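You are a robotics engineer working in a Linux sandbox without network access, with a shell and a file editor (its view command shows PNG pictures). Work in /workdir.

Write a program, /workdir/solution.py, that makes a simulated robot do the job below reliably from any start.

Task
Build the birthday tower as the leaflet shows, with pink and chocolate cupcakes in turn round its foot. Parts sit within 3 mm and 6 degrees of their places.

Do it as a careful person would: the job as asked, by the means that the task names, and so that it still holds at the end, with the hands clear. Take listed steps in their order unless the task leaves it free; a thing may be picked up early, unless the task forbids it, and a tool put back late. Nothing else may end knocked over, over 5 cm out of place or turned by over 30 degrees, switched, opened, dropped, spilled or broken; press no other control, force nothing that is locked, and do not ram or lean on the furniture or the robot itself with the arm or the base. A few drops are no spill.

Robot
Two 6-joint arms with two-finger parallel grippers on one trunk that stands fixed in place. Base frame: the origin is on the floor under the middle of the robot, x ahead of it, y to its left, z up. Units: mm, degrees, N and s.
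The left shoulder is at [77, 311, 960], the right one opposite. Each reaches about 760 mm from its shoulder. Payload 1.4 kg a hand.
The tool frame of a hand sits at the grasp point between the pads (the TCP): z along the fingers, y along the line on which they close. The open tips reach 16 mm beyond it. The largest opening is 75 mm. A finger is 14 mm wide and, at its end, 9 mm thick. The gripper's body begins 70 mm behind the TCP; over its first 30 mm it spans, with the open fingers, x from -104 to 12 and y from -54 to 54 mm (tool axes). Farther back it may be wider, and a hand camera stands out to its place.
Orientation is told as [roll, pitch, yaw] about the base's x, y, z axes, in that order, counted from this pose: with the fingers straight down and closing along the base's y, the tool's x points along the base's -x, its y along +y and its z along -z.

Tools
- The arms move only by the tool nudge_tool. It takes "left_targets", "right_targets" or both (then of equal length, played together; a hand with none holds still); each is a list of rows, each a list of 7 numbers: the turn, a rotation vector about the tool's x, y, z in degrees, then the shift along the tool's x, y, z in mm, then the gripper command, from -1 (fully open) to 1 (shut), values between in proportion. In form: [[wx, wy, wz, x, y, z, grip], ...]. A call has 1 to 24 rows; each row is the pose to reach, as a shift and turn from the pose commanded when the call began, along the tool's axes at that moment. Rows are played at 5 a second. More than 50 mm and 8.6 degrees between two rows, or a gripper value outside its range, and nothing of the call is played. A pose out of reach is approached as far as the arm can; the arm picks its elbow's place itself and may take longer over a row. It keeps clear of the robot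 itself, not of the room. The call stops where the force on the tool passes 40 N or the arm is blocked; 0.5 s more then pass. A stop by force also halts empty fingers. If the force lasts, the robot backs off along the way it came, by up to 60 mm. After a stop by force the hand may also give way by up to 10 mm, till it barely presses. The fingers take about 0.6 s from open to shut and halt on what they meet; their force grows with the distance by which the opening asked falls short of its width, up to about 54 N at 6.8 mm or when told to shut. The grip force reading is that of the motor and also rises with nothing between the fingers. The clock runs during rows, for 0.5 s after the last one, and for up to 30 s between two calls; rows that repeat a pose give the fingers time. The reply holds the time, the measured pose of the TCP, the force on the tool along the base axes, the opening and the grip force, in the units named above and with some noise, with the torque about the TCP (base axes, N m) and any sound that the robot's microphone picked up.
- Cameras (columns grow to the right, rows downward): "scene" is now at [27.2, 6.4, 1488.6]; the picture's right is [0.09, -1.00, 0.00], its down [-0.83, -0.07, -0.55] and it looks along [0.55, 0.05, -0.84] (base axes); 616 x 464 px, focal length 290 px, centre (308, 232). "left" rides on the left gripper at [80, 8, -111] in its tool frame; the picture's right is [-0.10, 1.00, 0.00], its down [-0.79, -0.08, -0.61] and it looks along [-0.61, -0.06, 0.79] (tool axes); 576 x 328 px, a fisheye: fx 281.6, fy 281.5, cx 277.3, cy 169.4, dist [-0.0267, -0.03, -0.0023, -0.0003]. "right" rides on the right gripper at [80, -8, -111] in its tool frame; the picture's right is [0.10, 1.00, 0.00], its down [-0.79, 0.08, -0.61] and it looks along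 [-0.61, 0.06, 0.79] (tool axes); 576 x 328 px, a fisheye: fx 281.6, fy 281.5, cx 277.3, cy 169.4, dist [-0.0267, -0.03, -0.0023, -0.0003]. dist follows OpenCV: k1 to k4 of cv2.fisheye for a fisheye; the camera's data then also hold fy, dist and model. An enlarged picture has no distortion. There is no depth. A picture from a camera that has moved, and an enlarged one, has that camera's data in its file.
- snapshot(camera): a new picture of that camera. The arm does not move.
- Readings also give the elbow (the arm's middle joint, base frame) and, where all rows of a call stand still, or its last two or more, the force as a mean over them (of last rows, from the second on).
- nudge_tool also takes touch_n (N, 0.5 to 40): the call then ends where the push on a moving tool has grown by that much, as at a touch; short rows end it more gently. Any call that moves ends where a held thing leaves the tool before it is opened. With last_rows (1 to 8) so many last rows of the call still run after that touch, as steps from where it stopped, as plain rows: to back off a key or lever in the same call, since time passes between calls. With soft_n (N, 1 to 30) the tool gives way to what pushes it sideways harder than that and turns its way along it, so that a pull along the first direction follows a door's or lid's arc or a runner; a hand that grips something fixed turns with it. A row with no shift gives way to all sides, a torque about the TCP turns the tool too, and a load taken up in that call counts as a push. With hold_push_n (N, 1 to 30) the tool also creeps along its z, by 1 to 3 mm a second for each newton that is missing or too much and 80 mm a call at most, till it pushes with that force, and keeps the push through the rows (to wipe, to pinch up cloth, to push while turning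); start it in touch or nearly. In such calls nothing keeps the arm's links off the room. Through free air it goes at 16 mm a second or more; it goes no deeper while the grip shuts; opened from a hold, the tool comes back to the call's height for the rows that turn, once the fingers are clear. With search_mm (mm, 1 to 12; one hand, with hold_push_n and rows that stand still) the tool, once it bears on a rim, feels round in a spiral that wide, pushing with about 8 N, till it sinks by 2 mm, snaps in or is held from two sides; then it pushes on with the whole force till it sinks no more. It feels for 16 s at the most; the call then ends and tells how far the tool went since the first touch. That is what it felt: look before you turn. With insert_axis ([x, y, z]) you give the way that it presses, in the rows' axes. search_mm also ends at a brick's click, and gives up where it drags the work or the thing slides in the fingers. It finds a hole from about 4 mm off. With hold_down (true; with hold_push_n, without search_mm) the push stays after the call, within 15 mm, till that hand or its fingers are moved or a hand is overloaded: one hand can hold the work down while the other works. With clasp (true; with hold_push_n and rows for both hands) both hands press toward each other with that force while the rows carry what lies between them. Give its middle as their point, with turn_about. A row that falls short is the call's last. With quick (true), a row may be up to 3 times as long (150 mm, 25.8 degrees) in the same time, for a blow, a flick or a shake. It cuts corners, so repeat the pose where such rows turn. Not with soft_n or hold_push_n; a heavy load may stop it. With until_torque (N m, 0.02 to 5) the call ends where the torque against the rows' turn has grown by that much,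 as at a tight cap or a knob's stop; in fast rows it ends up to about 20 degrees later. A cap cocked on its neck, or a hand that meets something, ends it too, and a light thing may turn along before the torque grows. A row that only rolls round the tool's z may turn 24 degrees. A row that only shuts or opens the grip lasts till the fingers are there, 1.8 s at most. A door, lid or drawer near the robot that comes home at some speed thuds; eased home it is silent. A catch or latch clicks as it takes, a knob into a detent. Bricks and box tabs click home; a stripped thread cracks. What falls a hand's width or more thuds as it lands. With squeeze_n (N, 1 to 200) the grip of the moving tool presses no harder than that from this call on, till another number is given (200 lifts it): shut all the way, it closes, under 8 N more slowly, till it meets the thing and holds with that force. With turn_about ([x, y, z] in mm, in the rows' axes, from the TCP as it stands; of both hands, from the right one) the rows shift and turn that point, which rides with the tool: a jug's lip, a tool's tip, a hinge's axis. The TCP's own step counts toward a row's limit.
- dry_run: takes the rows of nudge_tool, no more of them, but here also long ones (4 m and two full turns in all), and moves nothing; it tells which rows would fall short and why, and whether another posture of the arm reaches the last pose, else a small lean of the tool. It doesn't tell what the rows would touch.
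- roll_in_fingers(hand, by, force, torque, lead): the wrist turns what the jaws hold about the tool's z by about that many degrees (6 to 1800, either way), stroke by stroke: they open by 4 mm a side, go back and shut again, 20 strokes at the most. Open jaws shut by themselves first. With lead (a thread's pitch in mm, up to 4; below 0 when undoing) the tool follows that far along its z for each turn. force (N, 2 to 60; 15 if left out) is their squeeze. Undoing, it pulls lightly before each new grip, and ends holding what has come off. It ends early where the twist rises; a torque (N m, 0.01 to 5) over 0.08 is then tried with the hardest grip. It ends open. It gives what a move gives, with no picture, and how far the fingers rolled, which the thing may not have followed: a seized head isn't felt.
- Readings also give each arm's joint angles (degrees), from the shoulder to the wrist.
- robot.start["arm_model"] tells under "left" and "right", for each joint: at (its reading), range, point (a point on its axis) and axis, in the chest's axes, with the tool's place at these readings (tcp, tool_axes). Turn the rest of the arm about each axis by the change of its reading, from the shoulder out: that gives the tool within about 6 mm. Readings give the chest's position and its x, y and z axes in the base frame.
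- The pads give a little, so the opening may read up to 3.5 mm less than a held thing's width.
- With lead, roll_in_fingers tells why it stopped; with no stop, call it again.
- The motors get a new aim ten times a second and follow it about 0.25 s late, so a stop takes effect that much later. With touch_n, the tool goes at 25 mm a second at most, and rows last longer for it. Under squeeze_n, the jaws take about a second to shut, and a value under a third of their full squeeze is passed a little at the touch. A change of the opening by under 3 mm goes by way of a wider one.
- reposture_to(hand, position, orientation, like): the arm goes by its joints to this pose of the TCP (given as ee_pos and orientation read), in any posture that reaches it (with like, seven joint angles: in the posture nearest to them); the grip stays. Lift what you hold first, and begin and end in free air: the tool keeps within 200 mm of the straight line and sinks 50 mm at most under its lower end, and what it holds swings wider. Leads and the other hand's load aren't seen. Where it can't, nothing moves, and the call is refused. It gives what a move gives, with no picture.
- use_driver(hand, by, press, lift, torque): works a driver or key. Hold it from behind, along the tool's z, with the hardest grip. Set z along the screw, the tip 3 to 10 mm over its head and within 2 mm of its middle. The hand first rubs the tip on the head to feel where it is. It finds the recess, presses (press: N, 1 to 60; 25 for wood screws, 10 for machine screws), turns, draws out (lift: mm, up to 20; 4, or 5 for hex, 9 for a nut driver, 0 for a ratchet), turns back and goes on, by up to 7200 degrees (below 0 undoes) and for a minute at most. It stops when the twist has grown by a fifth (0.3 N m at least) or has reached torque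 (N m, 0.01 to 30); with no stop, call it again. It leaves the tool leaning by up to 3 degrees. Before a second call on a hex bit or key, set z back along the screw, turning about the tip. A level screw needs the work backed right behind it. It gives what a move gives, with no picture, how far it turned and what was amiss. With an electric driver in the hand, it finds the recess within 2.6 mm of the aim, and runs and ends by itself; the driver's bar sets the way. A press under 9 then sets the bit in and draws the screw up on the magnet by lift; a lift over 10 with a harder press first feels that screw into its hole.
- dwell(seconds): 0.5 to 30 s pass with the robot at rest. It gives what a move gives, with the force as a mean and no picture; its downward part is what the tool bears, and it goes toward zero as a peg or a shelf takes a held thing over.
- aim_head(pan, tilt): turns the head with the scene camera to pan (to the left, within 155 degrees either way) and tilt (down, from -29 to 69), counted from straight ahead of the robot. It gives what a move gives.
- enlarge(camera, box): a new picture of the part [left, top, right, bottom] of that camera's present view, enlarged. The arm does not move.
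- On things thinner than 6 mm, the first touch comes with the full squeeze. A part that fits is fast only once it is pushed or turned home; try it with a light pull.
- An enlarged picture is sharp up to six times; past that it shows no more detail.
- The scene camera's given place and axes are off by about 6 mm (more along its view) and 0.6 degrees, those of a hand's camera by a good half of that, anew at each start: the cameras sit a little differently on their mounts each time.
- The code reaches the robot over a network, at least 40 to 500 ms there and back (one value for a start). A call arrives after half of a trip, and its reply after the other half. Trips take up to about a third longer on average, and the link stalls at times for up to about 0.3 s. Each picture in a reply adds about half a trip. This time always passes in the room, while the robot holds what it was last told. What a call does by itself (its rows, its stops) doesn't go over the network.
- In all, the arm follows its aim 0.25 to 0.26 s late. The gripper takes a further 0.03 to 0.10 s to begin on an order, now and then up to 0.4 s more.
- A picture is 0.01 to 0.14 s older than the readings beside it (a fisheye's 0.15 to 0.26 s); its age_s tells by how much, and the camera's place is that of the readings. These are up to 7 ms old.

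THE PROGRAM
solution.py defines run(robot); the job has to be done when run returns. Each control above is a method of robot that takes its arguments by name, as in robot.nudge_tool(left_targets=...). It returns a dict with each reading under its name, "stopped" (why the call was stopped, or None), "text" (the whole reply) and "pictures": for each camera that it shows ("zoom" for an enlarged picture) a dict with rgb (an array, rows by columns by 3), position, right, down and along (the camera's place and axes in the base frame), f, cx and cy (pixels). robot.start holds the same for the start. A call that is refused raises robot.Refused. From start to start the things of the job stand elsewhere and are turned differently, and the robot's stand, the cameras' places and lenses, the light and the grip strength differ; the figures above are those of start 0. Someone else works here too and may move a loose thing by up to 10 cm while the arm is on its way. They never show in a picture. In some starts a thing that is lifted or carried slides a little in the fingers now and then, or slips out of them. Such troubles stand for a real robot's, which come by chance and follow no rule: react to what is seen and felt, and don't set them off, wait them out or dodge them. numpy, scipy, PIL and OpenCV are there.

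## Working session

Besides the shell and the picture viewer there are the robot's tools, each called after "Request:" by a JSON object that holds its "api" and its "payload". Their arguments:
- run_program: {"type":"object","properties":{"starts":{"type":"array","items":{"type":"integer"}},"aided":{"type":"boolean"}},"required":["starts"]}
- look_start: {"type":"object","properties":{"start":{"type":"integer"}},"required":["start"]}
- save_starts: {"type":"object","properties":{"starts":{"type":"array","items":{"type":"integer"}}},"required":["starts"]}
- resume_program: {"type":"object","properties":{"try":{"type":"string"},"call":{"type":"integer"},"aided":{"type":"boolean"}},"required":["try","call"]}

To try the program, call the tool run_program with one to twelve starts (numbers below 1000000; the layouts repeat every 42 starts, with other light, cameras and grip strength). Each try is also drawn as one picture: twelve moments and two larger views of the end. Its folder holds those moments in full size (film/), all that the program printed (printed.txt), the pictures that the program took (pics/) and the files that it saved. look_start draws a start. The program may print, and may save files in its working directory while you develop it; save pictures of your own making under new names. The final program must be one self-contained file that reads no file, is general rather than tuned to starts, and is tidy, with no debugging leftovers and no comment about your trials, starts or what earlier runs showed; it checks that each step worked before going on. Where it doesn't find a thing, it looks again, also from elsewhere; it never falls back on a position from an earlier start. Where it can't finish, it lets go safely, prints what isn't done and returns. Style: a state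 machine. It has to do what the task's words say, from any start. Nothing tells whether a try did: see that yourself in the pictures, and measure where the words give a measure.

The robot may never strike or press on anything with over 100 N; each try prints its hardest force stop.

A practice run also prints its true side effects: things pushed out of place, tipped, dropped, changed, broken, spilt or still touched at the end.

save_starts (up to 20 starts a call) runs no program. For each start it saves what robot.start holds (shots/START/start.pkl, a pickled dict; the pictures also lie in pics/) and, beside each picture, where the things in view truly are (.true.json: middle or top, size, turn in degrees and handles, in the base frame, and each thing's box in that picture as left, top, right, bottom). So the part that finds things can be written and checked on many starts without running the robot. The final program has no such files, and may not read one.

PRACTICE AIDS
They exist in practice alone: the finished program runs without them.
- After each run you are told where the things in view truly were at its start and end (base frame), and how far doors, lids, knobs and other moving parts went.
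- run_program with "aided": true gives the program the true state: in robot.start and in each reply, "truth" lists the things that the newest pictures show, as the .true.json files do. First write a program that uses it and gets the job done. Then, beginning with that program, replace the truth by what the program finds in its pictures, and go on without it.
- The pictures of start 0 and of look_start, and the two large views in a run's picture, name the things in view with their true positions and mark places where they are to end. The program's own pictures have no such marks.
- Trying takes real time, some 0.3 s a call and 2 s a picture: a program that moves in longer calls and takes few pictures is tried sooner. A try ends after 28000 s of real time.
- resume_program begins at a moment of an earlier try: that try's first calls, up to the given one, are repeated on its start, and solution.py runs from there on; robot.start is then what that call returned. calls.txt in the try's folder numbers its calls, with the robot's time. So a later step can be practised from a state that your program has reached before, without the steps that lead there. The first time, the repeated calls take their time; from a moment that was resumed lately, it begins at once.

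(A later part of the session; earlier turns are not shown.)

```bash
cd /workdir; cat src/e_find.py; cat src/c_models.py
```

```text
# ---------------------------------------------------------------- finding things

STANDING = [8, 8, 1.0, 0.2, 0.2, 10]        # slack of a thing that stands on a known level
LEANING = [8, 8, 2.0, 3, 3, 10]             # and of one that has come down anyhow
CLOSE_FIT = (12, 8, 5, 3, 2)                # pixels within which edges are sought, pass by pass, from close by
WORKSPACE = grid(640, 4) + [500, -30, 0]
WORKSPACE = WORKSPACE[abs(WORKSPACE[:, 0] - 500) < 290]


def peaks(places, scores, least, apart, count):
    """Indices of the best places that lie some way from each other."""
    scores, chosen = scores.copy(), []
    while len(chosen) < count and (scores > least).any():
        chosen.append(scores.argmax())
        scores[norm(places - places[chosen[-1]], axis=1) < apart] = 0
    return chosen


def colour_share(view, colour, places, marks):
    """For each place, the share of these points round it that show the colour."""
    return np.mean([sample(view.colours[colour], pixels) * view.shows(pixels)
                    for mark in marks for pixels in [view.project(places + mark)]], 0)


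def best_sighting(view, model, guesses, slack, reaches=(8, 5, 3, 2)):
    return max((Sighting(view, model, guess, slack, reaches) for guess in guesses), key=lambda s: s.share)


def ranged(view, pose, prior, doubts):
    """A fitted pose slid along its line of sight toward a prior place, for a picture tells direction far better
    than distance; the prior's doubts along x, y and z are told as shares of the picture's doubt in distance."""
    ray = (pose.p - view.pose.p) / norm(pose.p - view.pose.p)
    pull = ray / np.square(doubts)
    return pose + ray * (pull @ (prior - pose.p)) / (pull @ ray + 1)


def distinct(view, kind, sightings):
    """The good sightings, best first, less those that are the same thing seen in another way."""
    kept, pixels = [], []
    for sighting in sorted(sightings, key=lambda s: -s.share):
        middle = sighting.pose @ kind.middle
        apart = max(1.3 * kind.radius, 16) * view.scale(middle)
        if sighting.share > 0.5 and all(norm(view.project(middle) - pixel) > apart for pixel in pixels):
            kept.append(sighting)
            pixels.append(view.project(middle))
    return kept


def spot(view, kind, places, fallen=False):
    """Sightings of the parts of a kind that stand, or lie, near any of these places."""
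    postures, ring = kind.lying if fallen else [Pose()], radial(np.arange(0, 360, 30))
    turns = range(0, 360, 12) if fallen else range(0, 90, 9) if kind is CAKE else (0,)
    marks = postures[0] @ kind.marks.mean(0) + kind.radius / 3 * ring if fallen else kind.marks
    surround = UP * (postures[0] @ kind.middle) + (1.5 * kind.radius + 8) * ring
    scores = colour_share(view, kind.colour, places, marks)
    places, scores = places[scores > 0.2], scores[scores > 0.2]
    scores -= colour_share(view, kind.colour, places, surround)
    found, likely = [], peaks(places, scores, 0.15, max(kind.radius, 12), 4 + 4 * len(kind.seats))
    for index, posture in product(likely, postures):
        model = gripped(fallen and kind.toppled or kind.model, posture)
        guesses = sweep(view, model, Pose(places[index]), 9 + 0.25 * kind.radius, 2, turns, 2)
        found.append(best_sighting(view, model, guesses, LEANING if fallen else STANDING))
        found[-1].pose = found[-1].pose @ posture
    return distinct(view, kind, found)


def spot_stand(view, model, yaw, doubt):
    """The stand anywhere on the table, turned within `doubt` of `yaw`; or None."""
    places, ring = WORKSPACE + UP * DECK, radial(np.arange(0, 360, 15))
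    scores = colour_share(view, 'blue', places, 122 * ring) - colour_share(view, 'blue', places, 140 * ring)
    guesses = [guess for index in peaks(places, scores, 0.2, 100, 2) for half in (-doubt, 0)
               for guess in sweep(view, model, upright(*places[index], yaw + half), 8, 2, range(0, doubt, 3), 1)]
    sighting = guesses and best_sighting(view, model, guesses, [20, 20, 10, 0.7, 0.7, 10], (8, 6, 4, 3, 2))
    return sighting if sighting and sighting.share > 0.5 else None


def spot_astray(view, kind, seat, share):
    """The pose of a part that fits a view clearly better off its seat than the given share in it, or None."""
    if share >= 0.55:
        return None
    sighting = best_sighting(view, kind.model, sweep(view, kind.model, seat + UP * 3, 16, 2), [8, 8, 4, 8, 8, 10])
    note('astray', sighting.share, seat.step_to(sighting.pose))
    return sighting.pose if sighting.share > max(share + 0.15, 0.5) and norm(sighting.pose.p - seat.p) > 4 else None


def fit_together(views, model, guess, slack):
    """The mean share and the pose of a model fitted to several views at once."""
    pose = guess
    for reach in CLOSE_FIT:
        prior, stiffness = guess, np.diag(np.asarray(slack, float) ** -2)
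        for view in views:
            sighting = Sighting(view, model, pose, np.linalg.inv(stiffness), (reach,), prior)
            prior, stiffness = sighting.pose, stiffness + sighting.information
        pose = prior
    return np.mean([Sighting(view, model, pose, [1e-3] * 6, CLOSE_FIT[-1:]).share for view in views]), pose


def spot_in_ring(views, kind, seat):
    """The share and the pose of a cupcake that either stands in its ring or leans on the ring's rim."""
    def best(guesses, slack):
        return max((fit_together(views, kind.seated_model, guess, slack) for guess in guesses), key=lambda fit: fit[0])

    perches = [seat.moved(np.r_[UP * 3 + 5 * way, 10 * np.cross(way, UP)]) for way in radial(np.arange(0, 360, 45))]
    _, standing = best([seat], [1, 1, 0.3, 0.5, 0.5, 5])
    _, leaning = best(perches, [1.2, 1.2, 0.5, 2, 2, 5])
    return best([standing, leaning], [3, 3, 3, 8, 8, 5])
# ---------------------------------------------------------------- the things

TABLE = 740.0
DECK = 762.0            # top of the stand, and of the rack
STAND_RADIUS = 127.2
RINGS = 98.0 * radial(np.arange(8) * 45)        # odd ones are in line with the pegs
PEGS = 45.25 * radial(45 + np.arange(4) * 90)
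PEG_HEIGHT = 16.0
PILLAR_HEIGHT = 95.0
PLATE_RADIUS, PLATE_THICKNESS = 74.9, 4.3
CAKE_WEIGHT = 3.5
RISER = 785.0           # where the cake's plate rests at first
COUNTER = 900.0         # top of the higher table on the left
ROSETTES = 28.2 * radial(45 + np.arange(4) * 90)
ROSETTE_HEIGHT = 67.0
PINK_ICING = [(18.4, 33.3), (17, 40.8), (9.8, 48.7)]        # (radius, height) of the swirls
CHOCOLATE_ICING = [(20.8, 28.7), (16.5, 41), (8.2, 49.6)]
ORIGIN = np.zeros(3)


def arc(style, centre, radius, height, angles):
    """A level circle's edge at the given bearings; inward is toward its middle."""
    out = radial(angles).reshape(-1, 3)
    return style, centre + out * radius + UP * height, np.cross(UP, out), -out


def flanks(style, eye, centre, lower, upper, count):
    """Both side edges of a cone that runs between two (radius, height) pairs."""
    (r0, z0), (r1, z1) = lower, upper
    sight = eye - centre
    facing = (r0 + (r1 - r0) * (sight[2] - z0) / (z1 - z0)) / max(norm(sight[:2]), 1)
    out = radial(bearing(sight) + np.degrees(np.arccos(np.clip(facing, -1, 1))) * np.repeat([-1, 1], count))
    share = np.tile((np.arange(count) + 0.5) / count, 2)[:, None]
    along = out * (r1 - r0) + UP * (z1 - z0)
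    return style, centre + out * r0 + UP * z0 + along * share, along / norm(along[0]), -out


def facing(eye, half, count):
    """Bearings on the side of a circle that is turned to the eye."""
    return bearing(eye) + np.linspace(-half, half, count)


def band(style, eye, radius, height, inward, count, half=55):
    """The near side of a level circle, as an edge whose inward is up (+1) or down (-1)."""
    _, points, along, _ = arc(style, ORIGIN, radius, height, facing(eye, half, count))
    return style, points, along, np.tile(UP * inward, (count, 1))


def silhouette(style, eye, profile, angles):
    """The outline of a rounded solid given by (radius, height) circles; angle 0 is its top."""
    radii, heights = np.array(profile, float).T
    side, a = np.cross(UP, radial(bearing(eye))), np.radians(angles)[:, None]
    points = UP * heights.mean() + 0 * a
    for _ in range(2):
        sight = (eye - points) / norm(eye - points, axis=1)[:, None]
        top = np.cross(sight, side)
        out = top * np.cos(a) + np.cross(top, sight) * np.sin(a)
        best = (norm(out[:, :2], axis=1)[:, None] * radii + out[:, 2:] * heights).argmax(1)
        points = radial(bearing(out)) * radii[best, None] + UP * heights[best, None]
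    return style, points, np.cross(out, sight), -out


def stand_model(eye):
    lit = 'light', 1, 'cool', 0
    angles = np.arange(0, 360, 3.0)
    toward = radial(angles) @ eye
    edges = [arc(('blue', 1, 'blue', 0), ORIGIN, STAND_RADIUS, -0.3, angles[toward < 118]),
             arc(('blue', 1, 'blue', 0), ORIGIN, STAND_RADIUS, -2.3, angles[toward > 132])]
    angles = np.arange(0, 360, 10.0)
    for ring in RINGS:
        toward = radial(angles) @ (eye - ring)
        edges += [arc(lit, ring, 24.0, 5.2, angles[toward - 23 > 0.3 * eye[2]]),
                  arc(lit, ring, 19.3, 0.0, angles[18 - toward > 0.3 * eye[2]])]
    for peg in PEGS:
        edges += [flanks(('light', -1, 'cool', 0), eye, peg, (4.3, 1), (4.3, 11.5), 7),
                  arc(lit, peg, 2.35, PEG_HEIGHT, bearing(eye - peg) + np.linspace(-80, 80, 7))]
    return edges


def pillar_model(eye):
    side = 'yellow', 1, 'any', 0.4
    edges = [flanks(side, eye, ORIGIN, (9, 14), (9, 82), 14),
             flanks(side, eye, ORIGIN, (10.4, 0.5), (10.4, 6), 2),
             flanks(side, eye, ORIGIN, (10.4, 89), (10.4, 94), 2)]
    for height, outward in ((0, -1), (PILLAR_HEIGHT, 1)):
        if (eye[2] - height) * outward > 0.15 * norm(eye):
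            edges += [arc(('light', 0, 'any', 0.2), ORIGIN, 10.45, height, facing(eye, 165, 18)),
                      arc(('light', -1, 'any', 0.2), ORIGIN, 6.0, height, facing(eye, 120, 9))]
        else:
            edges.append(band(('yellow', 1, 'warm', 0.25), eye, 10.45, height, -outward, 12))
    return edges


def candle_model(eye):
    stripe, holder = ('blue', 1, 'blue', 0.15), ('yellow', -1, 'white', 0.25)
    heights = 9.0 + 7.0 * np.arange(8) + 0.34 * (-1) ** np.arange(8)
    edges = [flanks(('blue', 1, 'cool', 0.2), eye, ORIGIN, (3.7, low), (3.7, low + 5.5), 3) for low in heights[::2]]
    edges += [band(stripe, eye, 3.7, heights[k], (-1) ** k, 5) for k in range(7)]
    return edges + [flanks(holder, eye, ORIGIN, (7.1, 2), (7.1, 8), 3),
                    band(('light', 0, 'any', 0.25), eye, 7.05, 0, 1, 5)]


def wrapper(style, eye, count):
    return [flanks(style, eye, ORIGIN, (17.9, 1), (22.8, 21.5), count), band(style, eye, 17.3, 0, 1, 2 * count)]


def pink_model(eye):
    return wrapper(('blue', 0, 'any', 0.6), eye, 4) + [
        band(('blue', -1, 'warm', 0.35), eye, 22.9, 23.1, 1, 26, 95),
        silhouette(('rosy', 1, 'pink', 1.3), eye, PINK_ICING, np.arange(0, 360, 13.0))]


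def chocolate_model(eye):
    return wrapper(('light', -1, 'dark', 0.45), eye, 6) + [
        band(('light', 1, 'dark', 0.5), eye, 22.8, 24.0, 1, 8),
        silhouette(('light', -1, 'dark', 1.0), eye, [(22.9, 23.5), *CHOCOLATE_ICING], np.arange(-100, 101, 8.0))]


def toppled_model(wrapper_style, icing_style, icing):
    """A cupcake as it shows from any side: the outline round all its circles, and its foot where that is seen."""
    circles = np.concatenate([radius * radial(np.arange(0, 360, 10)) + UP * height
                              for radius, height in [(17.3, 0), (22.9, 23.3), *icing]])

    def model(eye):
        seen = (circles - eye) @ swing((UP * 25 - eye) / norm(UP * 25 - eye)).T
        flat = seen[:, :2] / seen[:, 2:]
        corners = cv2.convexHull(flat.astype(np.float32), returnPoints=False).ravel()
        corners = np.r_[corners, corners[0]]
        way = np.r_[0, norm(np.diff(flat[corners], axis=0), axis=1).cumsum()]
        points = np.stack([np.interp(np.linspace(0, way[-1], 60, False), way, axis) for axis in circles[corners].T], 1)
        along = np.roll(points, -1, 0) - np.roll(points, 1, 0)
        edge = points, along / norm(along, axis=1)[:, None], (UP * 25 - points) / 25
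        edges = [(style, *(array[chosen] for array in edge))
                 for style, chosen in ((wrapper_style, points[:, 2] < 24), (icing_style, points[:, 2] > 32))]
        if eye[2] < -0.2 * norm(eye):
            edges.append(arc(('light', 0, 'any', 0.5), ORIGIN, 17.3, 0, facing(eye, 60, 10)))
        return edges
    return model


def cake_model(eye):
    rim, half = ('light', 0, 'any', 0.2), np.degrees(np.arccos(PLATE_RADIUS / norm(eye[:2]).clip(80)))
    far = bearing(eye) + np.linspace(half, 360 - half, 50)
    edges = [band(rim, eye, PLATE_RADIUS, 0, 1, 50, half),
             flanks(('yellow', 1, 'any', 0.3), eye, ORIGIN, (49.6, 20), (49.6, 40), 8)]
    if eye[2] < 0:
        edges += [flanks(('light', -1, 'any', 0.3), eye, peg, (4.3, -1), (4.3, -6), 4) for peg in PEGS]
        edges += [arc(rim, ORIGIN, PLATE_RADIUS, 0, far)]
    else:
        edges += shaded(lambda _: [arc(rim, ORIGIN, PLATE_RADIUS, PLATE_THICKNESS, far)], [0, 0, 56, 5, 62])(eye)
        edges += [band(('rosy', 1, 'pink', 0.8), eye, 53.9, 7.4, 1, 16, 0.9 * half)]
    if eye[2] < 90:
        return edges + [band(rim, eye, PLATE_RADIUS, PLATE_THICKNESS, -1, 50, half),
                        flanks(('light', -1, 'dark', 0.4), eye, ORIGIN, (50.5, 53), (50.2, 58), 4)]
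    edges += [silhouette(('light', -1, 'dark', 0.4), eye, [(50.2, 59.5), (48, 62.7)], np.arange(-85, 86, 6.0))]
    for rosette in ROSETTES:
        edges += [arc(('rosy', 1, 'pink', 0.6), rosette, 10.5, 64.4, np.arange(0, 360, 24)),
                  arc(('light', -1, 'any', 0.3), rosette, 3.85, ROSETTE_HEIGHT, np.arange(0, 360, 30))]
    return edges


def gripped(model, held, squash=1):
    """A part's model in the frame of the tool that holds it, narrowed by the squeeze of the fingers."""
    scale = np.array([1, squash, 1])
    return lambda eye: [(style, (held @ points) * scale, along @ held.R.T, inward @ held.R.T)
                        for style, points, along, inward in model(held.inv() @ (eye / scale))]


def shaded(model, cylinders):
    """A model without the points that upright cylinders (x, y, radius, bottom, top) hide."""
    cylinders = np.reshape(cylinders, (-1, 5))

    def in_sight(eye, points):
        way, offset = (eye - points)[:, None], points[:, None, :2] - cylinders[:, :2]
        ends = np.sort(np.clip((cylinders[:, 3:] - points[:, None, 2:]) / way[..., 2:], 0, 1))
        nearest = -(offset * way[..., :2]).sum(-1) / (way[..., :2] ** 2).sum(-1)
        offset += np.clip(nearest, ends[..., 0], ends[..., 1])[..., None] * way[..., :2]
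        return ((norm(offset, axis=-1) > cylinders[:, 2] + 1) | (ends[..., 0] == ends[..., 1])).all(1)

    return lambda eye: [(style, *(array[seen] for array in edge))
                        for style, *edge in model(eye) for seen in [in_sight(eye, edge[0])]]


def sunk(model):
    """A model without the edge of its foot, which a ring hides."""
    return lambda eye: [edge for edge in model(eye) if edge[1][:, 2].max() > 0]


def fingers_model(gap):
    """The outline of both fingertips in the tool's frame, as the hand's camera sees it."""
    def model(_):
        edges, share = [], np.linspace(0.1, 0.9, 8)[:, None]
        for side in (-1, 1):
            corners = FINGERTIP * [1, side, 1] + [0, side * gap / 2, 0]
            for start, end in zip(corners, corners[1:]):
                points = start + share * (end - start)
                along = np.tile((end - start) / norm(end - start), (len(share), 1))
                edges.append((('light', -1, 'dark', 0), points, along, corners.mean(0) - points))
        return edges
    return model


FINGERTIP = np.array([[-11.0, -0.4, 3.7], [-2.0, -0.2, 14.7], [5.0, 0.3, 16.7], [5.0, 3.7, 16.7], [5.0, 6.5, 0.7]])
FINGER_HULL = np.array([[7, -1, 18], [7, 6, 18], [-7, -1, 18], [7, 35, -48], [-95, -1, -48], [7, -1, -70]])


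@dataclass(eq=False)
class Kind:
    """A sort of part, round about its z axis, with its origin where it bears on its seat."""
    name: str
    hand: str
    model: object
    bodies: list            # (radius, bottom, top) of the cylinders that enclose it
    colour: str
    marks: np.ndarray       # points that show its colour
    rest: float             # the height at which it stands at first
    seats: np.ndarray       # its places on the stand, or on the cake
    plunge: float           # how far it sinks into a seat
    waist: float            # the height at which it is gripped
    width: float
    squeeze: float = 200.0
    press: float = 3.0      # how far beyond its seat the soft arm is sent
    hover: float = 12.0     # how far over the mouth of its seat it pauses
    pitch: float = 0.0      # the lean of the hand that suits it best
    fallen: tuple = ()      # for each way to lie on its side, the tilt of its axis and the height of its origin
    toppled: object = None  # its model when it lies, if the other won't do
    soft: bool = False

    @property
    def lying(self):
        """Its poses on its side, with the middle of its colour over the origin."""
        return [Pose([-(turn @ self.marks.mean(0))[0], 0, height], turn)
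                for tilt, height in self.fallen for turn in [rot([0, tilt, 0])]]

    @property
    def seated_model(self):
        return sunk(self.model) if self.soft else self.model

    @property
    def gaps(self):
        """The opening of the fingers when they hold it, and when they are clear of it."""
        return self.width - 3 * self.soft, self.width + 13

    @property
    def radius(self):
        return max(body[0] for body in self.bodies)

    @property
    def height(self):
        return self.bodies[-1][2]

    @property
    def middle(self):
        return UP * self.height / 2

    @property
    def overhead(self):
        """From its seat to where it pauses."""
        return UP * (self.plunge + self.hover)

    @property
    def lift(self):
        """How far it is raised from its place before it is carried off."""
        return self.height + 8 if self.soft else self.plunge + 12

    def hull(self, pose):
        return pose @ np.concatenate([radius * radial(np.arange(0, 360, 30)) + UP * height
                                      for radius, *ends in self.bodies for height in ends])


ICING = np.r_[9 * radial(np.arange(0, 360, 60)) + UP * 39, [UP * 45]]
PILLAR = Kind('pillar', 'right', pillar_model, [(10.5, 0, PILLAR_HEIGHT)], 'gold', np.outer(np.arange(6, 70, 9), UP),
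              rest=DECK, seats=PEGS, plunge=PEG_HEIGHT, waist=66, width=18, squeeze=30, pitch=30,
              fallen=[(90, 10.45)])
PINK = Kind('pink cupcake', 'left', pink_model, [(19, 0, 9), (23, 9, 31), (18, 31, 43), (11, 43, 51)], 'pink', ICING,
            rest=TABLE + 4, seats=RINGS[::2], plunge=5.2, waist=22, width=45.3, press=1, pitch=25,
            fallen=[(76.6, 16.8), (110, 29.6), (132, 39.7)], soft=True,
            toppled=toppled_model(('blue', 0, 'any', 0.6), ('rosy', 1, 'pink', 1.3), PINK_ICING))
CHOCOLATE = replace(PINK, name='chocolate cupcake', model=chocolate_model, colour='brown',
                    marks=np.r_[ICING, ICING - UP * 15], seats=RINGS[1::2],
                    toppled=toppled_model(('light', -1, 'dark', 0.45), ('light', -1, 'dark', 1.0), CHOCOLATE_ICING))
CAKE = Kind('cake', 'right', cake_model, [(50, -9, 0), (PLATE_RADIUS, 0, 4), (57, 4, 11), (53, 11, 62), (39, 62, 67)],
            'brown', 45 * radial(np.arange(0, 360, 30)) + UP * 60,
            rest=RISER, seats=UP[None] * PILLAR_HEIGHT, plunge=9, waist=2, width=PLATE_THICKNESS, press=6,
            hover=22)
CANDLE = Kind('candle', 'right', candle_model, [(2, -17, 0), (7, 0, 9), (4, 9, 66)],
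              'blue', np.outer(np.arange(6, 56, 3.6), UP),
              rest=DECK, seats=ROSETTES + UP * ROSETTE_HEIGHT, plunge=17, waist=40, width=8, squeeze=20, pitch=32,
              fallen=[(94, 7.7)])
STEPS = [PILLAR, PINK, CHOCOLATE, CAKE, CANDLE]
```

```bash
cd /workdir; cat src/b_view.py; cat src/x_dev.py; cat tmp/xp2.py; cat tmp/s4.py
```

```text
# ---------------------------------------------------------------- pictures

def ramp(value, low, high):
    return np.clip((value - low) / (high - low), 0, 1)


def sample(image, pixels):
    flat = pixels.reshape(-1, 2).astype(np.float32)
    grid = np.resize(flat, (len(flat) // 1024 + 1, 1024, 2))
    values = cv2.remap(image, grid, None, cv2.INTER_LINEAR, borderMode=cv2.BORDER_REPLICATE)
    return values.ravel()[:len(flat)].reshape(pixels.shape[:-1])


def camera_pose(picture):
    axes = np.array([picture['right'], picture['down'], picture['along']]).T
    return Pose(picture['position'], Rotation.from_matrix(axes).as_matrix())


def colour_cast(picture):
    """The mean tint of a wide picture, most of which shows grey furniture and floor."""
    pixels = cv2.blur(picture['rgb'].astype(np.float32), (5, 5))[::4, ::4].reshape(-1, 3)
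    pixels = pixels[(pixels.min(1) > 50) & (pixels.max(1) < 240)]
    return np.median(pixels / pixels.mean(1, keepdims=True), 0)


def to_pixels(lens, points):
    flat = points[..., :2] / np.maximum(points[..., 2:], 1)
    if lens.get('model') == 'fisheye':
        reach = norm(flat, axis=-1, keepdims=True) + 1e-9
        angle = np.arctan(reach)
        flat = flat / reach * angle * np.polyval([*lens['dist'][::-1], 1], angle ** 2)
    return flat * lens['f'] + [lens['cx'] - 0.5, lens['cy'] - 0.5]


class View:
    """A picture from a known place, as maps of lightness, of tints and of the things' colours."""

    CONTRAST = {'light': 0.08, 'blue': 0.04, 'yellow': 0.05, 'rosy': 0.025}

    def __init__(self, picture, pose, cast):
        self.lens, self.pose = picture, pose
        image = cv2.GaussianBlur(picture['rgb'].astype(np.float32), (0, 0), 0.8) / cast
        r, g, b = cv2.split(image)
        mean, red = (r + g + b) / 3, (r - g) / (r + g + 20)
        blue, yellow = (b - r) / (b + r + 20), (g - b) / (g + b + 20)
        rosy = (r + b - 2 * g) / (r + b + 2 * g + 40)
        self.tints = {'light': np.log(mean + 12), 'blue': blue, 'yellow': yellow, 'rosy': rosy}
        self.colours = {
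            'any': np.ones_like(mean),
            'cool': ramp(blue, -0.03, 0.02),
            'blue': ramp(blue, 0.06, 0.14),
            'gold': ramp(yellow, 0.25, 0.38),
            'warm': ramp(-blue, 0.06, 0.12),
            'pink': ramp(rosy, 0.035, 0.07) * ramp(red, 0.05, 0.1) * ramp(yellow, 0.03, -0.01),
            'brown': ramp(red, 0.04, 0.09) * ramp(rosy, 0.0, 0.02) * ramp(yellow, -0.02, 0.02)
                     * ramp(yellow, 0.3, 0.2) * ramp(mean, 130, 95),
            'white': ramp(np.hypot(blue, rosy), 0.17, 0.1) * ramp(mean, 70, 110),
            'dark': ramp(mean, 130, 100) * ramp(abs(blue), 0.3, 0.2),
        }
        self.covered = np.zeros_like(mean)

    def project(self, points):
        return to_pixels(self.lens, (points - self.pose.p) @ self.pose.R)

    def cover(self, points):
        """Marks the hull of these points as hiding whatever lies behind it."""
        hull = cv2.convexHull(np.clip(self.project(points), -4000, 4000).astype(np.int32))
        cv2.fillConvexPoly(self.covered, hull, 1.0)

    def shows(self, pixels):
        height, width = self.covered.shape
        inside = (pixels > 3).all(-1) & (pixels < [width - 4, height - 4]).all(-1)
        return inside & (sample(self.covered, pixels) < 0.5)

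    def scale(self, point):
        """Pixels to a millimetre at this point."""
        return self.lens['f'] / max((point - self.pose.p) @ self.pose.R[:, 2], 60)


class Outline:
    """Points on a model's edges as one camera sees them.

    An edge's style is (tint, sign, colour, roughness): going inward the tint rises (+1), falls
    (-1) or does either (0), just inside lies that colour, and it strays by so many millimetres.
    """

    def __init__(self, view, model, pose):
        edges = model(pose.inv() @ view.pose.p)
        self.view = view
        self.points, along, inward = (np.concatenate([e[i] for e in edges]) for i in (1, 2, 3))
        self.styles = list(dict.fromkeys(e[0] for e in edges))
        self.style = np.repeat([self.styles.index(e[0]) for e in edges], [len(e[1]) for e in edges])
        self.stray = np.maximum(np.array([s[3] for s in self.styles])[self.style] * view.scale(pose.p), 0.7)
        self.pixels = view.project(pose @ self.points)
        self.along = view.project(pose @ (self.points + 0.1 * along)) - self.pixels
        self.along /= norm(self.along, axis=1)[:, None] + 1e-9
        across = self.along[:, ::-1] * [-1, 1]
        inside = view.project(pose @ (self.points + 0.1 * inward)) - self.pixels
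        self.normals = across * np.where((across * inside).sum(1) < 0, -1, 1)[:, None]

    def match(self, clouds, spread):
        """For each placement of its points, the share of the outline with an edge within `spread` px."""
        pixels = self.view.project(clouds)
        shown, met = self.view.shows(pixels), np.zeros(pixels.shape[:2])
        for index, (tint, sign, colour, _) in enumerate(self.styles):
            chosen = self.style == index
            offset = self.normals[chosen] * (spread + self.stray[chosen, None])
            inside, outside = pixels[:, chosen] + offset, pixels[:, chosen] - offset
            image, gate = self.view.tints[tint], sample(self.view.colours[colour], inside)
            rise = (sample(image, inside) - sample(image, outside)) / View.CONTRAST[tint]
            met[:, chosen] = ramp(sign * rise if sign else abs(rise), 0.4, 1.5) * gate
        return (met * shown).sum(1) / np.maximum(shown.sum(1), 0.3 * len(self.points))

    def trace(self, reach):
        """The pixel of the best edge within `reach` px of each point, and its weight."""
        steps = np.arange(-reach - 3, reach + 4.0)
        lines = self.pixels[:, None] + self.normals[:, None] * steps[:, None]
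        rise, gate = np.zeros((2, len(lines), len(steps) - 2))
        for index, (tint, sign, colour, _) in enumerate(self.styles):
            chosen = self.style == index
            profile = sum(sample(self.view.tints[tint], lines[chosen] + side * self.along[chosen, None])
                          for side in (-1.2, 0, 1.2)) / (3 * View.CONTRAST[tint])
            slope = profile[:, 2:] - profile[:, :-2]
            rise[chosen] = sign * slope if sign else abs(slope)
            gate[chosen] = sample(self.view.colours[colour], lines[chosen, 2:] + 1.5 * self.normals[chosen, None])
        peaks = (rise[:, 1:-1] >= rise[:, 2:]) & (rise[:, 1:-1] > rise[:, :-2]) & (gate[:, 1:-1] > 0.3)
        score = peaks * np.sqrt(np.maximum(rise[:, 1:-1], 0)) * np.exp(-(steps[2:-2] / reach) ** 2 / 2)
        row, best = np.arange(len(lines)), score.argmax(1)
        before, top, after = (rise[row, best + k] for k in range(3))
        bend = np.minimum(before - 2 * top + after, -1e-9)
        offset = steps[best + 2] + np.clip((before - after) / 2 / bend, -0.5, 0.5)
        weight = np.minimum(top, 1) * (top > 0.3) * (score[row, best] > 0) * self.view.shows(self.pixels)
        return self.pixels + self.normals * offset[:, None], weight


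class Sighting:
    """A model's pose fitted to a view, held near `prior` by the spreads in `slack`.

    `share` tells how much of the visible outline lies on edges, `information` how firmly the
    picture alone fixes the pose.
    """

    def __init__(self, view, model, pose, slack, reaches=(8, 5, 3, 2), prior=None):
        prior = prior or pose
        stiffness = np.diag(np.asarray(slack, float) ** -2) if np.ndim(slack) == 1 else np.linalg.inv(slack)
        for reach in reaches:
            outline = Outline(view, model, pose)
            found, strength = outline.trace(max(reach, int(2 * outline.stray.max())))
            for narrowing in 0.7 ** np.arange(4):
                points = pose @ outline.points
                pixels = view.project(points)
                miss = ((found - pixels) * outline.normals).sum(1)
                slope = np.stack([((view.project(points + d) - pixels) * outline.normals).sum(1)
                                  for d in np.eye(3) * 0.01], 1) / 0.01
                slope = np.c_[slope, np.radians(np.cross(points - pose.p, slope))]
                width = np.maximum(outline.stray, 0.45 * reach * narrowing)
                weight = strength * (0.7 / outline.stray) / (1 + (miss / width) ** 2) ** 2
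                self.information = slope.T @ (slope * weight[:, None])
                pull = slope.T @ (weight * miss) + stiffness @ pose.step_to(prior)
                pose = pose.moved(np.linalg.solve(self.information + stiffness, pull))
        self.pose, self.outline = pose, outline
        self.met = (abs(miss) < 1.9 * outline.stray) & (strength > 0)
        self.share = self.met.sum() / max(view.shows(outline.pixels).sum(), 0.2 * len(miss))


def grid(reach, step):
    """Level shifts that fill a disc."""
    ticks = np.arange(-(reach // step), reach // step + 1) * step
    shifts = np.stack([*np.meshgrid(ticks, ticks), np.zeros((len(ticks),) * 2)], -1).reshape(-1, 3)
    return shifts[norm(shifts, axis=1) <= reach]


def sweep(view, model, guess, reach, step, turns=(0,), count=3, plane=np.eye(3)):
    """The poses near a guess, shifted by up to `reach` and turned in a plane, at which the outline matches best."""
    shifts, ranked = grid(reach, step) @ plane.T, []
    for turn in turns:
        pose = guess.moved(np.r_[0, 0, 0, plane[:, 2] * turn])
        outline = Outline(view, model, pose)
        scores = outline.match(pose @ outline.points + shifts[:, None], 0.5 * step * view.scale(guess.p) + 0.8)
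        for _ in range(count):
            best = scores.argmax()
            ranked.append((scores[best], pose + shifts[best]))
            scores[norm(shifts - shifts[best], axis=1) < 2.5 * step] = 0
    return [pose for _, pose in sorted(ranked, key=lambda entry: -entry[0])[:count]]




# ---- development hooks
import pickle,time,traceback,io,os
NOTES=open('notes.txt','w');CALLS=[0,0.];T0=time.time();RESUME=None;VERBOSE=None
def note(*a): print(CALLS[0],'%.0f'%CALLS[1],*[np.round(x,2) if isinstance(x,(np.ndarray,float)) else x for x in a],file=NOTES,flush=True)
np.set_printoptions(precision=2,suppress=True,linewidth=220,legacy='1.25')
VIEWS=[];JOB=[None];STATES={}
def freeze(o,memo):
    if isinstance(o,Kind):return ('kind',o.name)
    if isinstance(o,_Spy):return ('robot',)
    if callable(o) and hasattr(o,'__self__'):return ('state',o.__name__)
    if isinstance(o,dict):return ('dict',[(freeze(k,memo),freeze(v,memo)) for k,v in o.items()]) if 'rgb' not in o else ('lens',{**o,'rgb':o['rgb'].shape})
    if isinstance(o,(list,tuple,set)):return (type(o).__name__,[freeze(v,memo) for v in o])
    if type(o).__name__ in globals() and isinstance(globals()[type(o).__name__],type) and hasattr(o,'__dict__'):
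        if id(o) in memo:return ('ref',id(o))
        memo[id(o)]=o;return ('obj',type(o).__name__,id(o),{k:freeze(v,memo) for k,v in o.__dict__.items()})
    if isinstance(o,cycle):return ("raw",None)
    return ('raw',o.copy() if isinstance(o,np.ndarray) else o)
def thaw(t,memo,robot):
    k=t[0]
    if k=='kind':return next(x for x in (PILLAR,PINK,CHOCOLATE,CAKE,CANDLE) if x.name==t[1])
    if k=='robot':return robot
    if k=='state':return getattr(memo['job'],t[1])
    if k=='dict':return {thaw(a,memo,robot):thaw(b,memo,robot) for a,b in t[1]}
    if k=='lens':return {**t[1],'rgb':np.zeros(t[1]['rgb'],'u1')}
    if k in('list','tuple','set'):return {'list':list,'tuple':tuple,'set':set}[k](thaw(v,memo,robot) for v in t[1])
    if k=='ref':return memo[t[1]]
    if k=='obj':
        o=memo[t[2]]=object.__new__(globals()[t[1]]);memo.setdefault('job',o)
        for a,v in t[3].items():setattr(o,a,thaw(v,memo,robot))
        return o
    return t[1].copy() if isinstance(t[1],np.ndarray) else t[1]
def restore(run,call,robot=None,index=0):
    name,t=pickle.load(open(f'/workdir/runs/{run}/states.pkl','rb'))[call][index];j=thaw(t,{},robot);return j,name
def mark(job,state):
    note('STATE',state.__name__);STATES.setdefault(CALLS[0],[]).append((state.__name__,freeze(job,{})))
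def dump():
    pickle.dump(STATES,open('states.pkl','wb'));pickle.dump(VIEWS,open('views.pkl','wb'))
def _keep(self,v,tag):
    j=JOB[0]
    VIEWS.append(dict(cam=self.name,call=CALLS[0],pose=(v.pose.p,v.pose.R),cast=self.cast,tag=tag,lens={**v.lens,'rgb':cv2.imencode('.png' if tag!='pano' else '.jpg',np.clip(v.lens['rgb'],0,255).astype('u1'))[1]},job=freeze(j,{})))
    return v
_look=Camera.look;_pano=Camera.panorama
Camera.look=lambda self,*a,**k:_keep(self,_look(self,*a,**k),'')
Camera.panorama=lambda self,*a,**k:_keep(self,_pano(self,*a,**k),'pano')
class _Spy:
    def __init__(s,r):s.r=r;s.start=r.start;s.Refused=r.Refused
    def __getattr__(s,n):
        f=getattr(s.r,n)
        def g(**k):
            r=f(**k);CALLS[0]+=1;CALLS[1]=r.get('time',CALLS[1]);s.last=r
            for line in r.get('text','').split('\n'):
                if line and not line.startswith(('time','left_','right_','chest ','head pan','left joints allow','right joints allow','taken')) and 'times; it has' not in line:note('TEXT',line[:300])
            if r.get('stopped'):note('STOPPED',r['stopped'])
            if VERBOSE and n=='nudge_tool':note(' '.join(l for l in r['text'].split('\n') if l.startswith(VERBOSE)))
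            return r
        return g
_settle=Arm.settle
def _settle2(self,goal,point=ORIGIN,*a,**k):
    n=CALLS[0];e=goal@point-self.pose@point;_settle(self,goal,point,*a,**k);note('  settle',CALLS[0]-n,e,goal@point-self.pose@point,self.pose.step_to(goal)[3:])
Arm.settle=_settle2
DROPS={};COUNT={};STOP={}
START=int(os.getcwd().split('start')[-1]) if 'start' in os.getcwd() else -1
_send=Arm.send;_carry=Job.carry;_choose=Job.choose;DROP=[None]
def carry(self):
    k=self.part.kind.name.split()[0];COUNT[k]=COUNT.get(k,0)+1;DROP[0]=DROPS.get(START,{}).get((k,COUNT[k]))
    return _carry(self)
def choose(self):
    if START in STOP and not self.layout.vacant(STEPS[STOP[START]]):return None
    return _choose(self)
Job.carry=carry;Job.choose=choose
def _send2(self,aims):
    if DROP[0] is None:return _send(self,aims)
    f,DROP[0]=DROP[0],None;k=JOB[0].part.kind
    _send(self,aims[:max(1,int(f*len(aims)))]);note('DROP',k.name,self.pose.p)
    self.set_gap(k.width+10);self.robot.dwell(seconds=0.5);self.set_gap(k.gaps[0] if k.soft else 0,k.squeeze)
    raise Setback('emulated slip')
Arm.send=_send2
def run(robot):
    note(os.getcwd(),START)
    spy=_Spy(robot);first=None
    if RESUME:
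        JOB[0],name=restore(RESUME[0],RESUME[1],spy,*RESUME[2:]);CALLS[0]=RESUME[1];first=getattr(JOB[0],name)
        if 'patch' in globals():patch(JOB[0])
        for arm in JOB[0].arms.values():
            if arm.name+'_ee_pos' in robot.start:arm.read(robot.start)
    else:JOB[0]=Job(spy)
    try:
        if 'experiment' in globals():experiment(JOB[0])
        else:JOB[0].run(first)
    except Exception:note(traceback.format_exc());raise
    finally:dump()
    note('real',time.time()-T0,'cpu',time.process_time())


OFFS=cycle([(180,5),(0,6),(90,5),(160,5.5),(-20,6.5),(200,5.5),(-120,5),(0,0)])
_insert=Job.insert
def insert(self):
    arm,kind=self.arm,self.part.kind
    if not kind.soft or self.part.upset:return _insert(self)
    view=arm.look(arm.pose@self.held.p,70);self.sight_held(view);seat=self.sight_seat(view)
    pose=arm.pose@self.held;target=Pose(seat.p,swing(pose.R[:,2])@pose.R)@self.held.inv();a,d=next(OFFS)
    aim,tip=target+d*radial(bearing(target.R[:,2])+a),self.held@ORIGIN
    arm.move(aim+UP*(kind.plunge+3),speed=50);arm.settle(aim+UP*(kind.plunge+2.2),tip,0.7)
    arm.move(aim+UP*(1 if d else -1),speed=22,free=False)
    note('OFFSET',a,d,self.layout.seat(kind,self.seat).p,arm.pose@tip-target@tip)
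    return self.release
Job.insert=insert
STOP[START]=2
import sys;sys.path.insert(0,'/workdir')
from devlib import *
run=sys.argv[1];V=views(run);ims=[]
for c in map(int,sys.argv[2:]):
    v,j=mkview(V[c]);L=j.layout
    p=mkview(V[min(k for k in V if k>c)])[1].part if V[c]['cam']=='scene' else j.part
    mid=p.pose@p.kind.middle;F=L.floor();F=F[norm((F-mid)[:,:2],axis=1)<45];t=time.time()
    S=spot(v,p.kind,F,True);t=time.time()-t
    print(c,'%.1fs'%t,[(round(s.share,2),(s.pose@p.kind.middle).round().tolist(),round(s.pose.tilt),round(bearing(s.pose.R[:,2]))) for s in S])
    if not S:continue
    s=Sighting(v,p.kind.toppled,S[0].pose,[1e-3]*6,(3,));pose=s.pose;k=400/ (90*v.scale(pose.p))
    im=draw(v,[s],k,(255*(v.lens['rgb']/255.)**0.6).astype('u1'),2);u=(v.project(pose@p.kind.middle)*k).astype(int)
    im=np.pad(im,((200,200),(200,200),(0,0)))[u[1]:u[1]+400,u[0]:u[0]+400]
    im=im[::-1,::-1].copy() if V[c]['cam']!='scene' else im.copy()
    cv2.putText(im,str(c),(5,20),0,0.7,(255,255,0),2);ims.append(im)
n=4;ims+=[ims[0]*0]*(-len(ims)%n)
cv2.imwrite('/workdir/tmp/o.png',np.vstack([np.hstack(ims[i:i+n]) for i in range(0,len(ims),n)])[...,::-1])
```

```bash
cd /workdir; cat src/f_space.py | sed -n 130,290p; cat devlib.py; ls runs | tail -15
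```

```text
    @property
    def fallen(self):
        return self.pose.tilt > 45

    def balls(self, held):
        """Balls that fill it, in the frame of the tool that holds it."""
        balls = []
        for radius, bottom, top in self.kind.bodies:
            size = min(radius, max((top - bottom) / 2, 4))
            ring = (radius - size) * radial(np.arange(0, 360, 360 if radius == size else 20))
            for height in np.linspace(bottom + size, top - size, int((top - bottom) / size / 2) + 1):
                balls += [[*point, size] for point in held @ (ring + UP * height)]
        return np.array(balls)

    def blocks(self, pose):
        if pose.tilt > 15:
            return [block([x, y], size, z - size, z + size) for x, y, z, size in self.balls(pose)]
        return [block(pose @ (UP * (low + high) / 2), radius, pose.p[2] + low, pose.p[2] + high)
                for radius, low, high in self.kind.bodies]


class Layout:
    """The parts, the stand and the things round them, as last seen."""

    def __init__(self, gauge):
        self.gauge, self.parts, self.fixtures, self.front = gauge, [], {}, None
        self.spots = []         # where the cupcakes stood at first
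        self.misses = []        # where a part was not found, had no room for a grip, or lay on its side

    def loose(self, *kinds):
        return [part for part in self.parts if part.kind in kinds and part.seat is None]

    def seated(self, *kinds):
        return [part for part in self.parts if part.kind in kinds and part.seat is not None]

    def vacant(self, kind):
        return sorted(set(range(len(kind.seats))) - {part.seat for part in self.seated(kind)})

    def strays(self, *kinds):
        """The loose parts that are on the stand."""
        return [part for part in self.loose(*kinds) if norm((part.pose.p - self.gauge.stand().p)[:2]) < STAND_RADIUS]

    def pose(self, part):
        return part.pose if part.seat is None else self.gauge.stand() @ part.pose

    def seat(self, kind, index):
        support = self.pose(self.seated(CAKE)[0]) if kind is CANDLE else self.gauge.stand()
        return support @ Pose(kind.seats[index])

    def surroundings(self, *without):
        """All that is in the way apart from the stand and what is seated on it."""
        return [block(ORIGIN, 2000, 0, TABLE), *(entry for entries in self.fixtures.values() for entry in entries),
                *(entry for part in self.loose(*STEPS) if part not in without for entry in part.blocks(part.pose))]

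    def blocks(self, *without):
        stand = self.gauge.stand()
        return [*self.surroundings(*without), block(stand.p, STAND_RADIUS, TABLE, DECK),
                *(block(peg, 4.3, DECK, DECK + PEG_HEIGHT) for peg in stand @ PEGS[self.vacant(PILLAR)]),
                *(entry for part in self.seated(*STEPS) for entry in part.blocks(self.pose(part)))]

    def airspace(self):
        """The blocks to keep clear of on the way: a cupcake may have been moved to anywhere on its tray."""
        tray = [[*entry[:-1], PINK.rest + PINK.height] for entry in self.fixtures['tray']]
        return self.blocks() + tray * bool(self.loose(PINK, CHOCOLATE))

    def floor(self):
        """Points all over the surfaces on which a part may come down."""
        places, stand = WORKSPACE + UP * TABLE, block(self.gauge.stand().p, STAND_RADIUS, TABLE, DECK)
        balls = np.c_[places + UP * 2, np.ones(len(places))][:, None]
        for top in (self.fixtures['tray'][0], self.fixtures['rack'][0], stand):
            places[clearance(balls, [top]) < 0, 2] = top[-1]
        places = places[clearance(balls, self.fixtures['leaflet']) > 0]
        return np.concatenate([places, *(self.pose(cake) @ (grid(48, 4) + UP * 63) for cake in self.seated(CAKE))])

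    def is_new(self, point):
        """Whether a part seen at this point is neither a known one nor one that could not be taken up."""
        known = [entry for part in self.parts for entry in part.blocks(self.pose(part))]
        return clearance(np.r_[point, 1][None], known) > 0 and sum(norm(point - miss) < 25 for miss in self.misses) < 3

    def hide(self, view, parts):
        """Marks what these parts hide in a view."""
        for part in parts:
            view.cover(part.kind.hull(self.pose(part)))

    def among_seated(self, model, pose=Pose(), *without):
        """A model at this pose on the stand, less what the seated parts hide of it."""
        return shaded(model, [[x, y, radius, z + low, z + high] for part in self.seated(*STEPS) if part not in without
                              for x, y, z in [pose.inv() @ part.pose.p] for radius, low, high in part.kind.bodies])

    def is_gone(self, view, part):
        """Whether a view shows the seat of a seated part, but not the part."""
        pose, bare = self.pose(part), part.kind.seated_model
        model, eye = self.among_seated(bare, part.pose, part), pose.inv() @ view.pose.p
        whole, shown = (sum(len(edge[1]) for edge in edges(eye)) for edges in (bare, model))
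        if shown < 0.5 * whole:
            return False
        sighting = Sighting(view, model, pose, [2.5, 2.5, 1, 1, 1, 3], (8, 6, 4, 3, 2))
        note('seated', part.kind.name, sighting.share, pose.step_to(sighting.pose))
        return sighting.share < 0.35

    def note_fixtures(self, view, room):
        """Places the rack, the tray and the riser under their parts, and marks what else is near."""
        pillars, candles, (cake,), cupcakes = (np.array([part.pose.p for part in self.loose(*kinds)])
                                               for kinds in ([PILLAR], [CANDLE], [CAKE], [PINK, CHOCOLATE]))
        rack = upright(*(pillars.mean(0) + candles.mean(0)) / 2, bearing(pillars.mean(0) - candles.mean(0)))
        tray = upright(*cupcakes.mean(0), bearing(np.linalg.svd(cupcakes - cupcakes.mean(0))[2][0]))
        stand, light = self.gauge.stand(), view.tints['light']
        self.front, self.spots = min(candles[:, 0].min(), cupcakes[:, 0].min()) - 25, cupcakes
        view.cover(rack @ np.array(list(product((-48, 48), (-103, 103), (-22, 0)))))
        view.cover(tray @ np.array(list(product((-180, 180), (-105, 105), [0]))))
        view.cover(stand @ (STAND_RADIUS * radial(np.arange(0, 360, 15))))
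        view.cover(CAKE.hull(upright(*cake[:2], TABLE)))
        self.hide(view, self.parts)
        view.covered = cv2.dilate(view.covered, np.ones((27, 27)))
        # To the right of the cake stand other people's things: they are tinted or dark.
        cells = grid(360, 14) + [*cake[:2], TABLE + 5]
        cells = cells[(cells[:, 1] < cake[1] - 90) & (cells[:, 0] > self.front + 25)]
        pixels = view.project(cells)
        shade, tint = (sample(cv2.blur(image, (5, 5)), pixels) for image in (
            light, np.hypot(view.tints['blue'], 1.5 * view.tints['rosy'])))
        clutter = cells[view.shows(pixels) & ((tint > 0.11) | (shade < np.median(shade) - 0.8))]
        # Behind the stand, the first sharp edges are those of the leaflet's foot.
        lanes = np.array(list(product(range(-300, 301, 10), range(110, 400, 4))))[:, ::-1].reshape(61, -1, 2)
        lanes = np.dstack([lanes + stand.p[:2], np.full(lanes.shape[:2], TABLE)])
        pixels = view.project(lanes)
        sharp = view.shows(pixels) & (sample(cv2.blur(abs(light - cv2.blur(light, (9, 9))), (7, 7)), pixels) > 0.03)
        depths = median_filter(np.where(sharp, lanes[..., 0], np.inf).min(1), 5)
        # The higher table on the left has a blue cloth near its corner.
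        cells = grid(400, 10) + [800, 650, COUNTER]
        blue = colour_share(room, 'blue', cells, grid(40, 10)) > 0.55
        cloth = cells[blue & (cells[:, 1] > cupcakes[:, 1].max() + 70)]
        corners = cloth[cloth.sum(1).argsort()[:1]] - [70, 100, 0]
        self.fixtures = {
            'rack': [block(rack.p, 0, TABLE, DECK, (45, 100), rack.yaw)]
                    + [block(peg, 4.5, DECK, DECK + PEG_HEIGHT) for peg in pillars],
            'tray': [block(tray.p, 0, TABLE, TABLE + 4.5, (162, 90), tray.yaw)],
            'riser': [block(cake, 36, TABLE, RISER), block(cake, 50, TABLE, TABLE + 4)],
            'leaflet': [block([x + 40, y], 0, TABLE, 1000, (40, 20))
                        for x, y in zip(depths[::3], lanes[::3, 0, 1]) if x < 900],
            'counter': [block(corner + 300, 0, 0, COUNTER, (300, 300)) for corner in corners],
            'clutter': [block(cell, 10, TABLE, TABLE + 160) for cell in clutter]}

    def berth(self):
        """Where the stand is best within reach of both arms, on the table and clear of the rest."""
        here = self.gauge.stand().p * [1, 1, 0]
        places = here + grid(160, 10)
        places = places[places[:, 0] >= min(self.front + 110, here[0])]
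        others = self.fixtures['rack'] + self.fixtures['tray'] + self.fixtures['riser'] + [
            block(part.pose.p, part.kind.radius, 0, 0) for part in self.loose(*STEPS)]
        way = here + (places - here)[:, None] * np.linspace(0, 1, 6)[:, None]
        balls = np.concatenate([way, np.full((*way.shape[:2], 1), STAND_RADIUS)], -1)
        clear = clearance(balls[:, :, None], [[*entry[:7], -1, 1] for entry in others])
        cost = norm(places - [440, 0, 0], axis=1) + 4 * np.maximum(28 - clear[:, -1], 0)
        cost += 1000 * (clear.min(1) < min(clear[0, 0] - 2, 15))
        return places[cost.argmin()] + UP * DECK


import pickle,glob,sys,time,os
for _f in sorted(glob.glob('/workdir/src/[a-k]_*.py')): exec(compile(open(_f).read(),_f,'exec'))
from dev import *
from mont import mont
np.set_printoptions(precision=2,suppress=True,linewidth=200)
def start(s): return pickle.load(open(f'/workdir/shots/{s}/start.pkl','rb'))
def tool_read(r,side): return Pose(r[side+'_ee_pos'],Rotation.from_euler('xyz',r[side+'_orientation'],degrees=True).as_matrix()@FINGERS_DOWN)
def draw(view,sights,k=1,rgb=None,rad=1.2):
    im=cv2.resize(view.lens['rgb'] if rgb is None else rgb,None,fx=k,fy=k,interpolation=cv2.INTER_CUBIC)
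    for s in sights:
        u=view.project(s.pose@s.outline.points)
        for p,m,o in zip(u,s.met,view.shows(u)):
            if o: cv2.circle(im,tuple(int(x) for x in (p*k+(k-1)/2)*16),int(16*rad),(0,255,0) if m else (255,0,0),-1,cv2.LINE_AA,4)
    return im
def crop(im,view,pts,k=1,pad=25):
    u=view.project(np.array(pts))*k;a=np.maximum(u.min(0)-pad,0).astype(int);b=(u.max(0)+pad).astype(int)
    return im[a[1]:b[1],a[0]:b[0]]
_d=open('/workdir/src/x_dev.py').read()
exec(_d[_d.index('def freeze'):_d.index('def mark')]);exec(_d[_d.index('class _Spy'):_d.index('_settle=')])
def note(*a): print(*[np.round(x,2) if isinstance(x,(np.ndarray,float)) else x for x in a])
def views(run): return {v['call']:v for v in pickle.load(open(f'/workdir/runs/{run}/views.pkl','rb'))}
def mkview(d,fingers=True):
    j=thaw(d['job'],{},None)
    v=View({**d['lens'],'rgb':cv2.imdecode(d['lens']['rgb'],1)},Pose(*d['pose']),d['cast'])
    if d['cam']!='scene' and fingers:
        a=j.arms[d['cam']]
        for side in (-1,1):v.cover(a.pose@((FINGER_HULL+[0,a.gap/2,0])*[1,side,1]))
    return v,j
PANOS=[0,4,6,11,12,15,17,18,5,8,9,2]
def pano(s):
    d=pickle.load(open(f'/workdir/runs/011_start{s}/pano.pkl','rb'));im=d['pic']['rgb']+1.;tiles=[im[j*464:j*464+464,i*616:i*616+616] for j in range(2) for i in range(3)]
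    for k in (0,2,3,4,5):tiles[k]*=np.median(tiles[k-3][-1]/tiles[k][0] if k>2 else tiles[1][:,-(k>0)]/tiles[k][:,-(k==0)])
    d['pic']['rgb']=np.clip(im,0,255).astype('u1');return View(d['pic'],camera_pose(d['pic']),d['cast']),d['t0']
def pano2(s):
    f=f'/workdir/tmp/pose{s}.pkl';v,T=pano(s)
    if not os.path.exists(f):
        S=spot_stand(v);t=T[0];tp=upright(*t['centre'][:2],DECK,S.pose.yaw-wrap(S.pose.yaw-t['yaw'],90))
        P=tp@S.pose.inv()@v.pose;pickle.dump((P.p,P.R),open(f,'wb'))
    v.pose=Pose(*pickle.load(open(f,'rb')));return v,T
class _R:
    def __init__(s,st):s.start=st
def fakejob(s):
    f=f'/workdir/tmp/job{s}.pkl'
    v,T=pano2(s);j=Job(_R(start(s)));L=j.layout
    if not os.path.exists(f):
        S=spot_stand(v);P={k.name:[(x.pose.p,x.pose.yaw) for x in spot(v,k,WORKSPACE+UP*k.rest) if norm((x.pose.p-S.pose.p)[:2])>127][:len(k.seats)] for k in STEPS}
        pickle.dump(((S.pose.p,S.pose.yaw),P),open(f,'wb'))
    S,P=pickle.load(open(f,'rb'));j.gauge.shift_stand(upright(*S[0],S[1]),1)
    for k in STEPS:L.parts+=[Part(k,upright(*p[:2],k.rest,y)) for p,y in P[k.name]]
    L.note_fixtures(v);j.berth=L.berth();return j,v
def scatter(x,y,c,W=600,H=450):
    im=np.full((H,W,3),255,'u1');x=np.array(x,float);y=np.array(y,float)
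    fx=lambda v:int(50+(v-x.min())/(np.ptp(x)+1e-9)*(W-70));fy=lambda v:int(H-30-(v-y.min())/(np.ptp(y)+1e-9)*(H-50))
    for t in np.linspace(0,1,6):
        a=x.min()+t*np.ptp(x);b=y.min()+t*np.ptp(y)
        cv2.line(im,(fx(a),0),(fx(a),H-25),(220,)*3);cv2.line(im,(45,fy(b)),(W,fy(b)),(220,)*3)
        cv2.putText(im,'%.3g'%a if abs(a)<100 else '%.0f'%a,(fx(a)-15,H-8),0,0.4,(0,0,0));cv2.putText(im,'%.3g'%b if abs(b)<100 else '%.0f'%b,(2,fy(b)+4),0,0.4,(0,0,0))
    for a,b,k in zip(x,y,c):cv2.circle(im,(fx(a),fy(b)),3,[(0,160,0),(255,0,0),(0,0,255),(0,0,0),(255,140,0)][int(k)],-1)
    return im
067_start68
068_start69
068_start70
068_start71
068_start84
069_start100
069_start104
069_start105
069_start108
069_start111
069_start85
069_start88
069_start91
069_start94
069_start97
```

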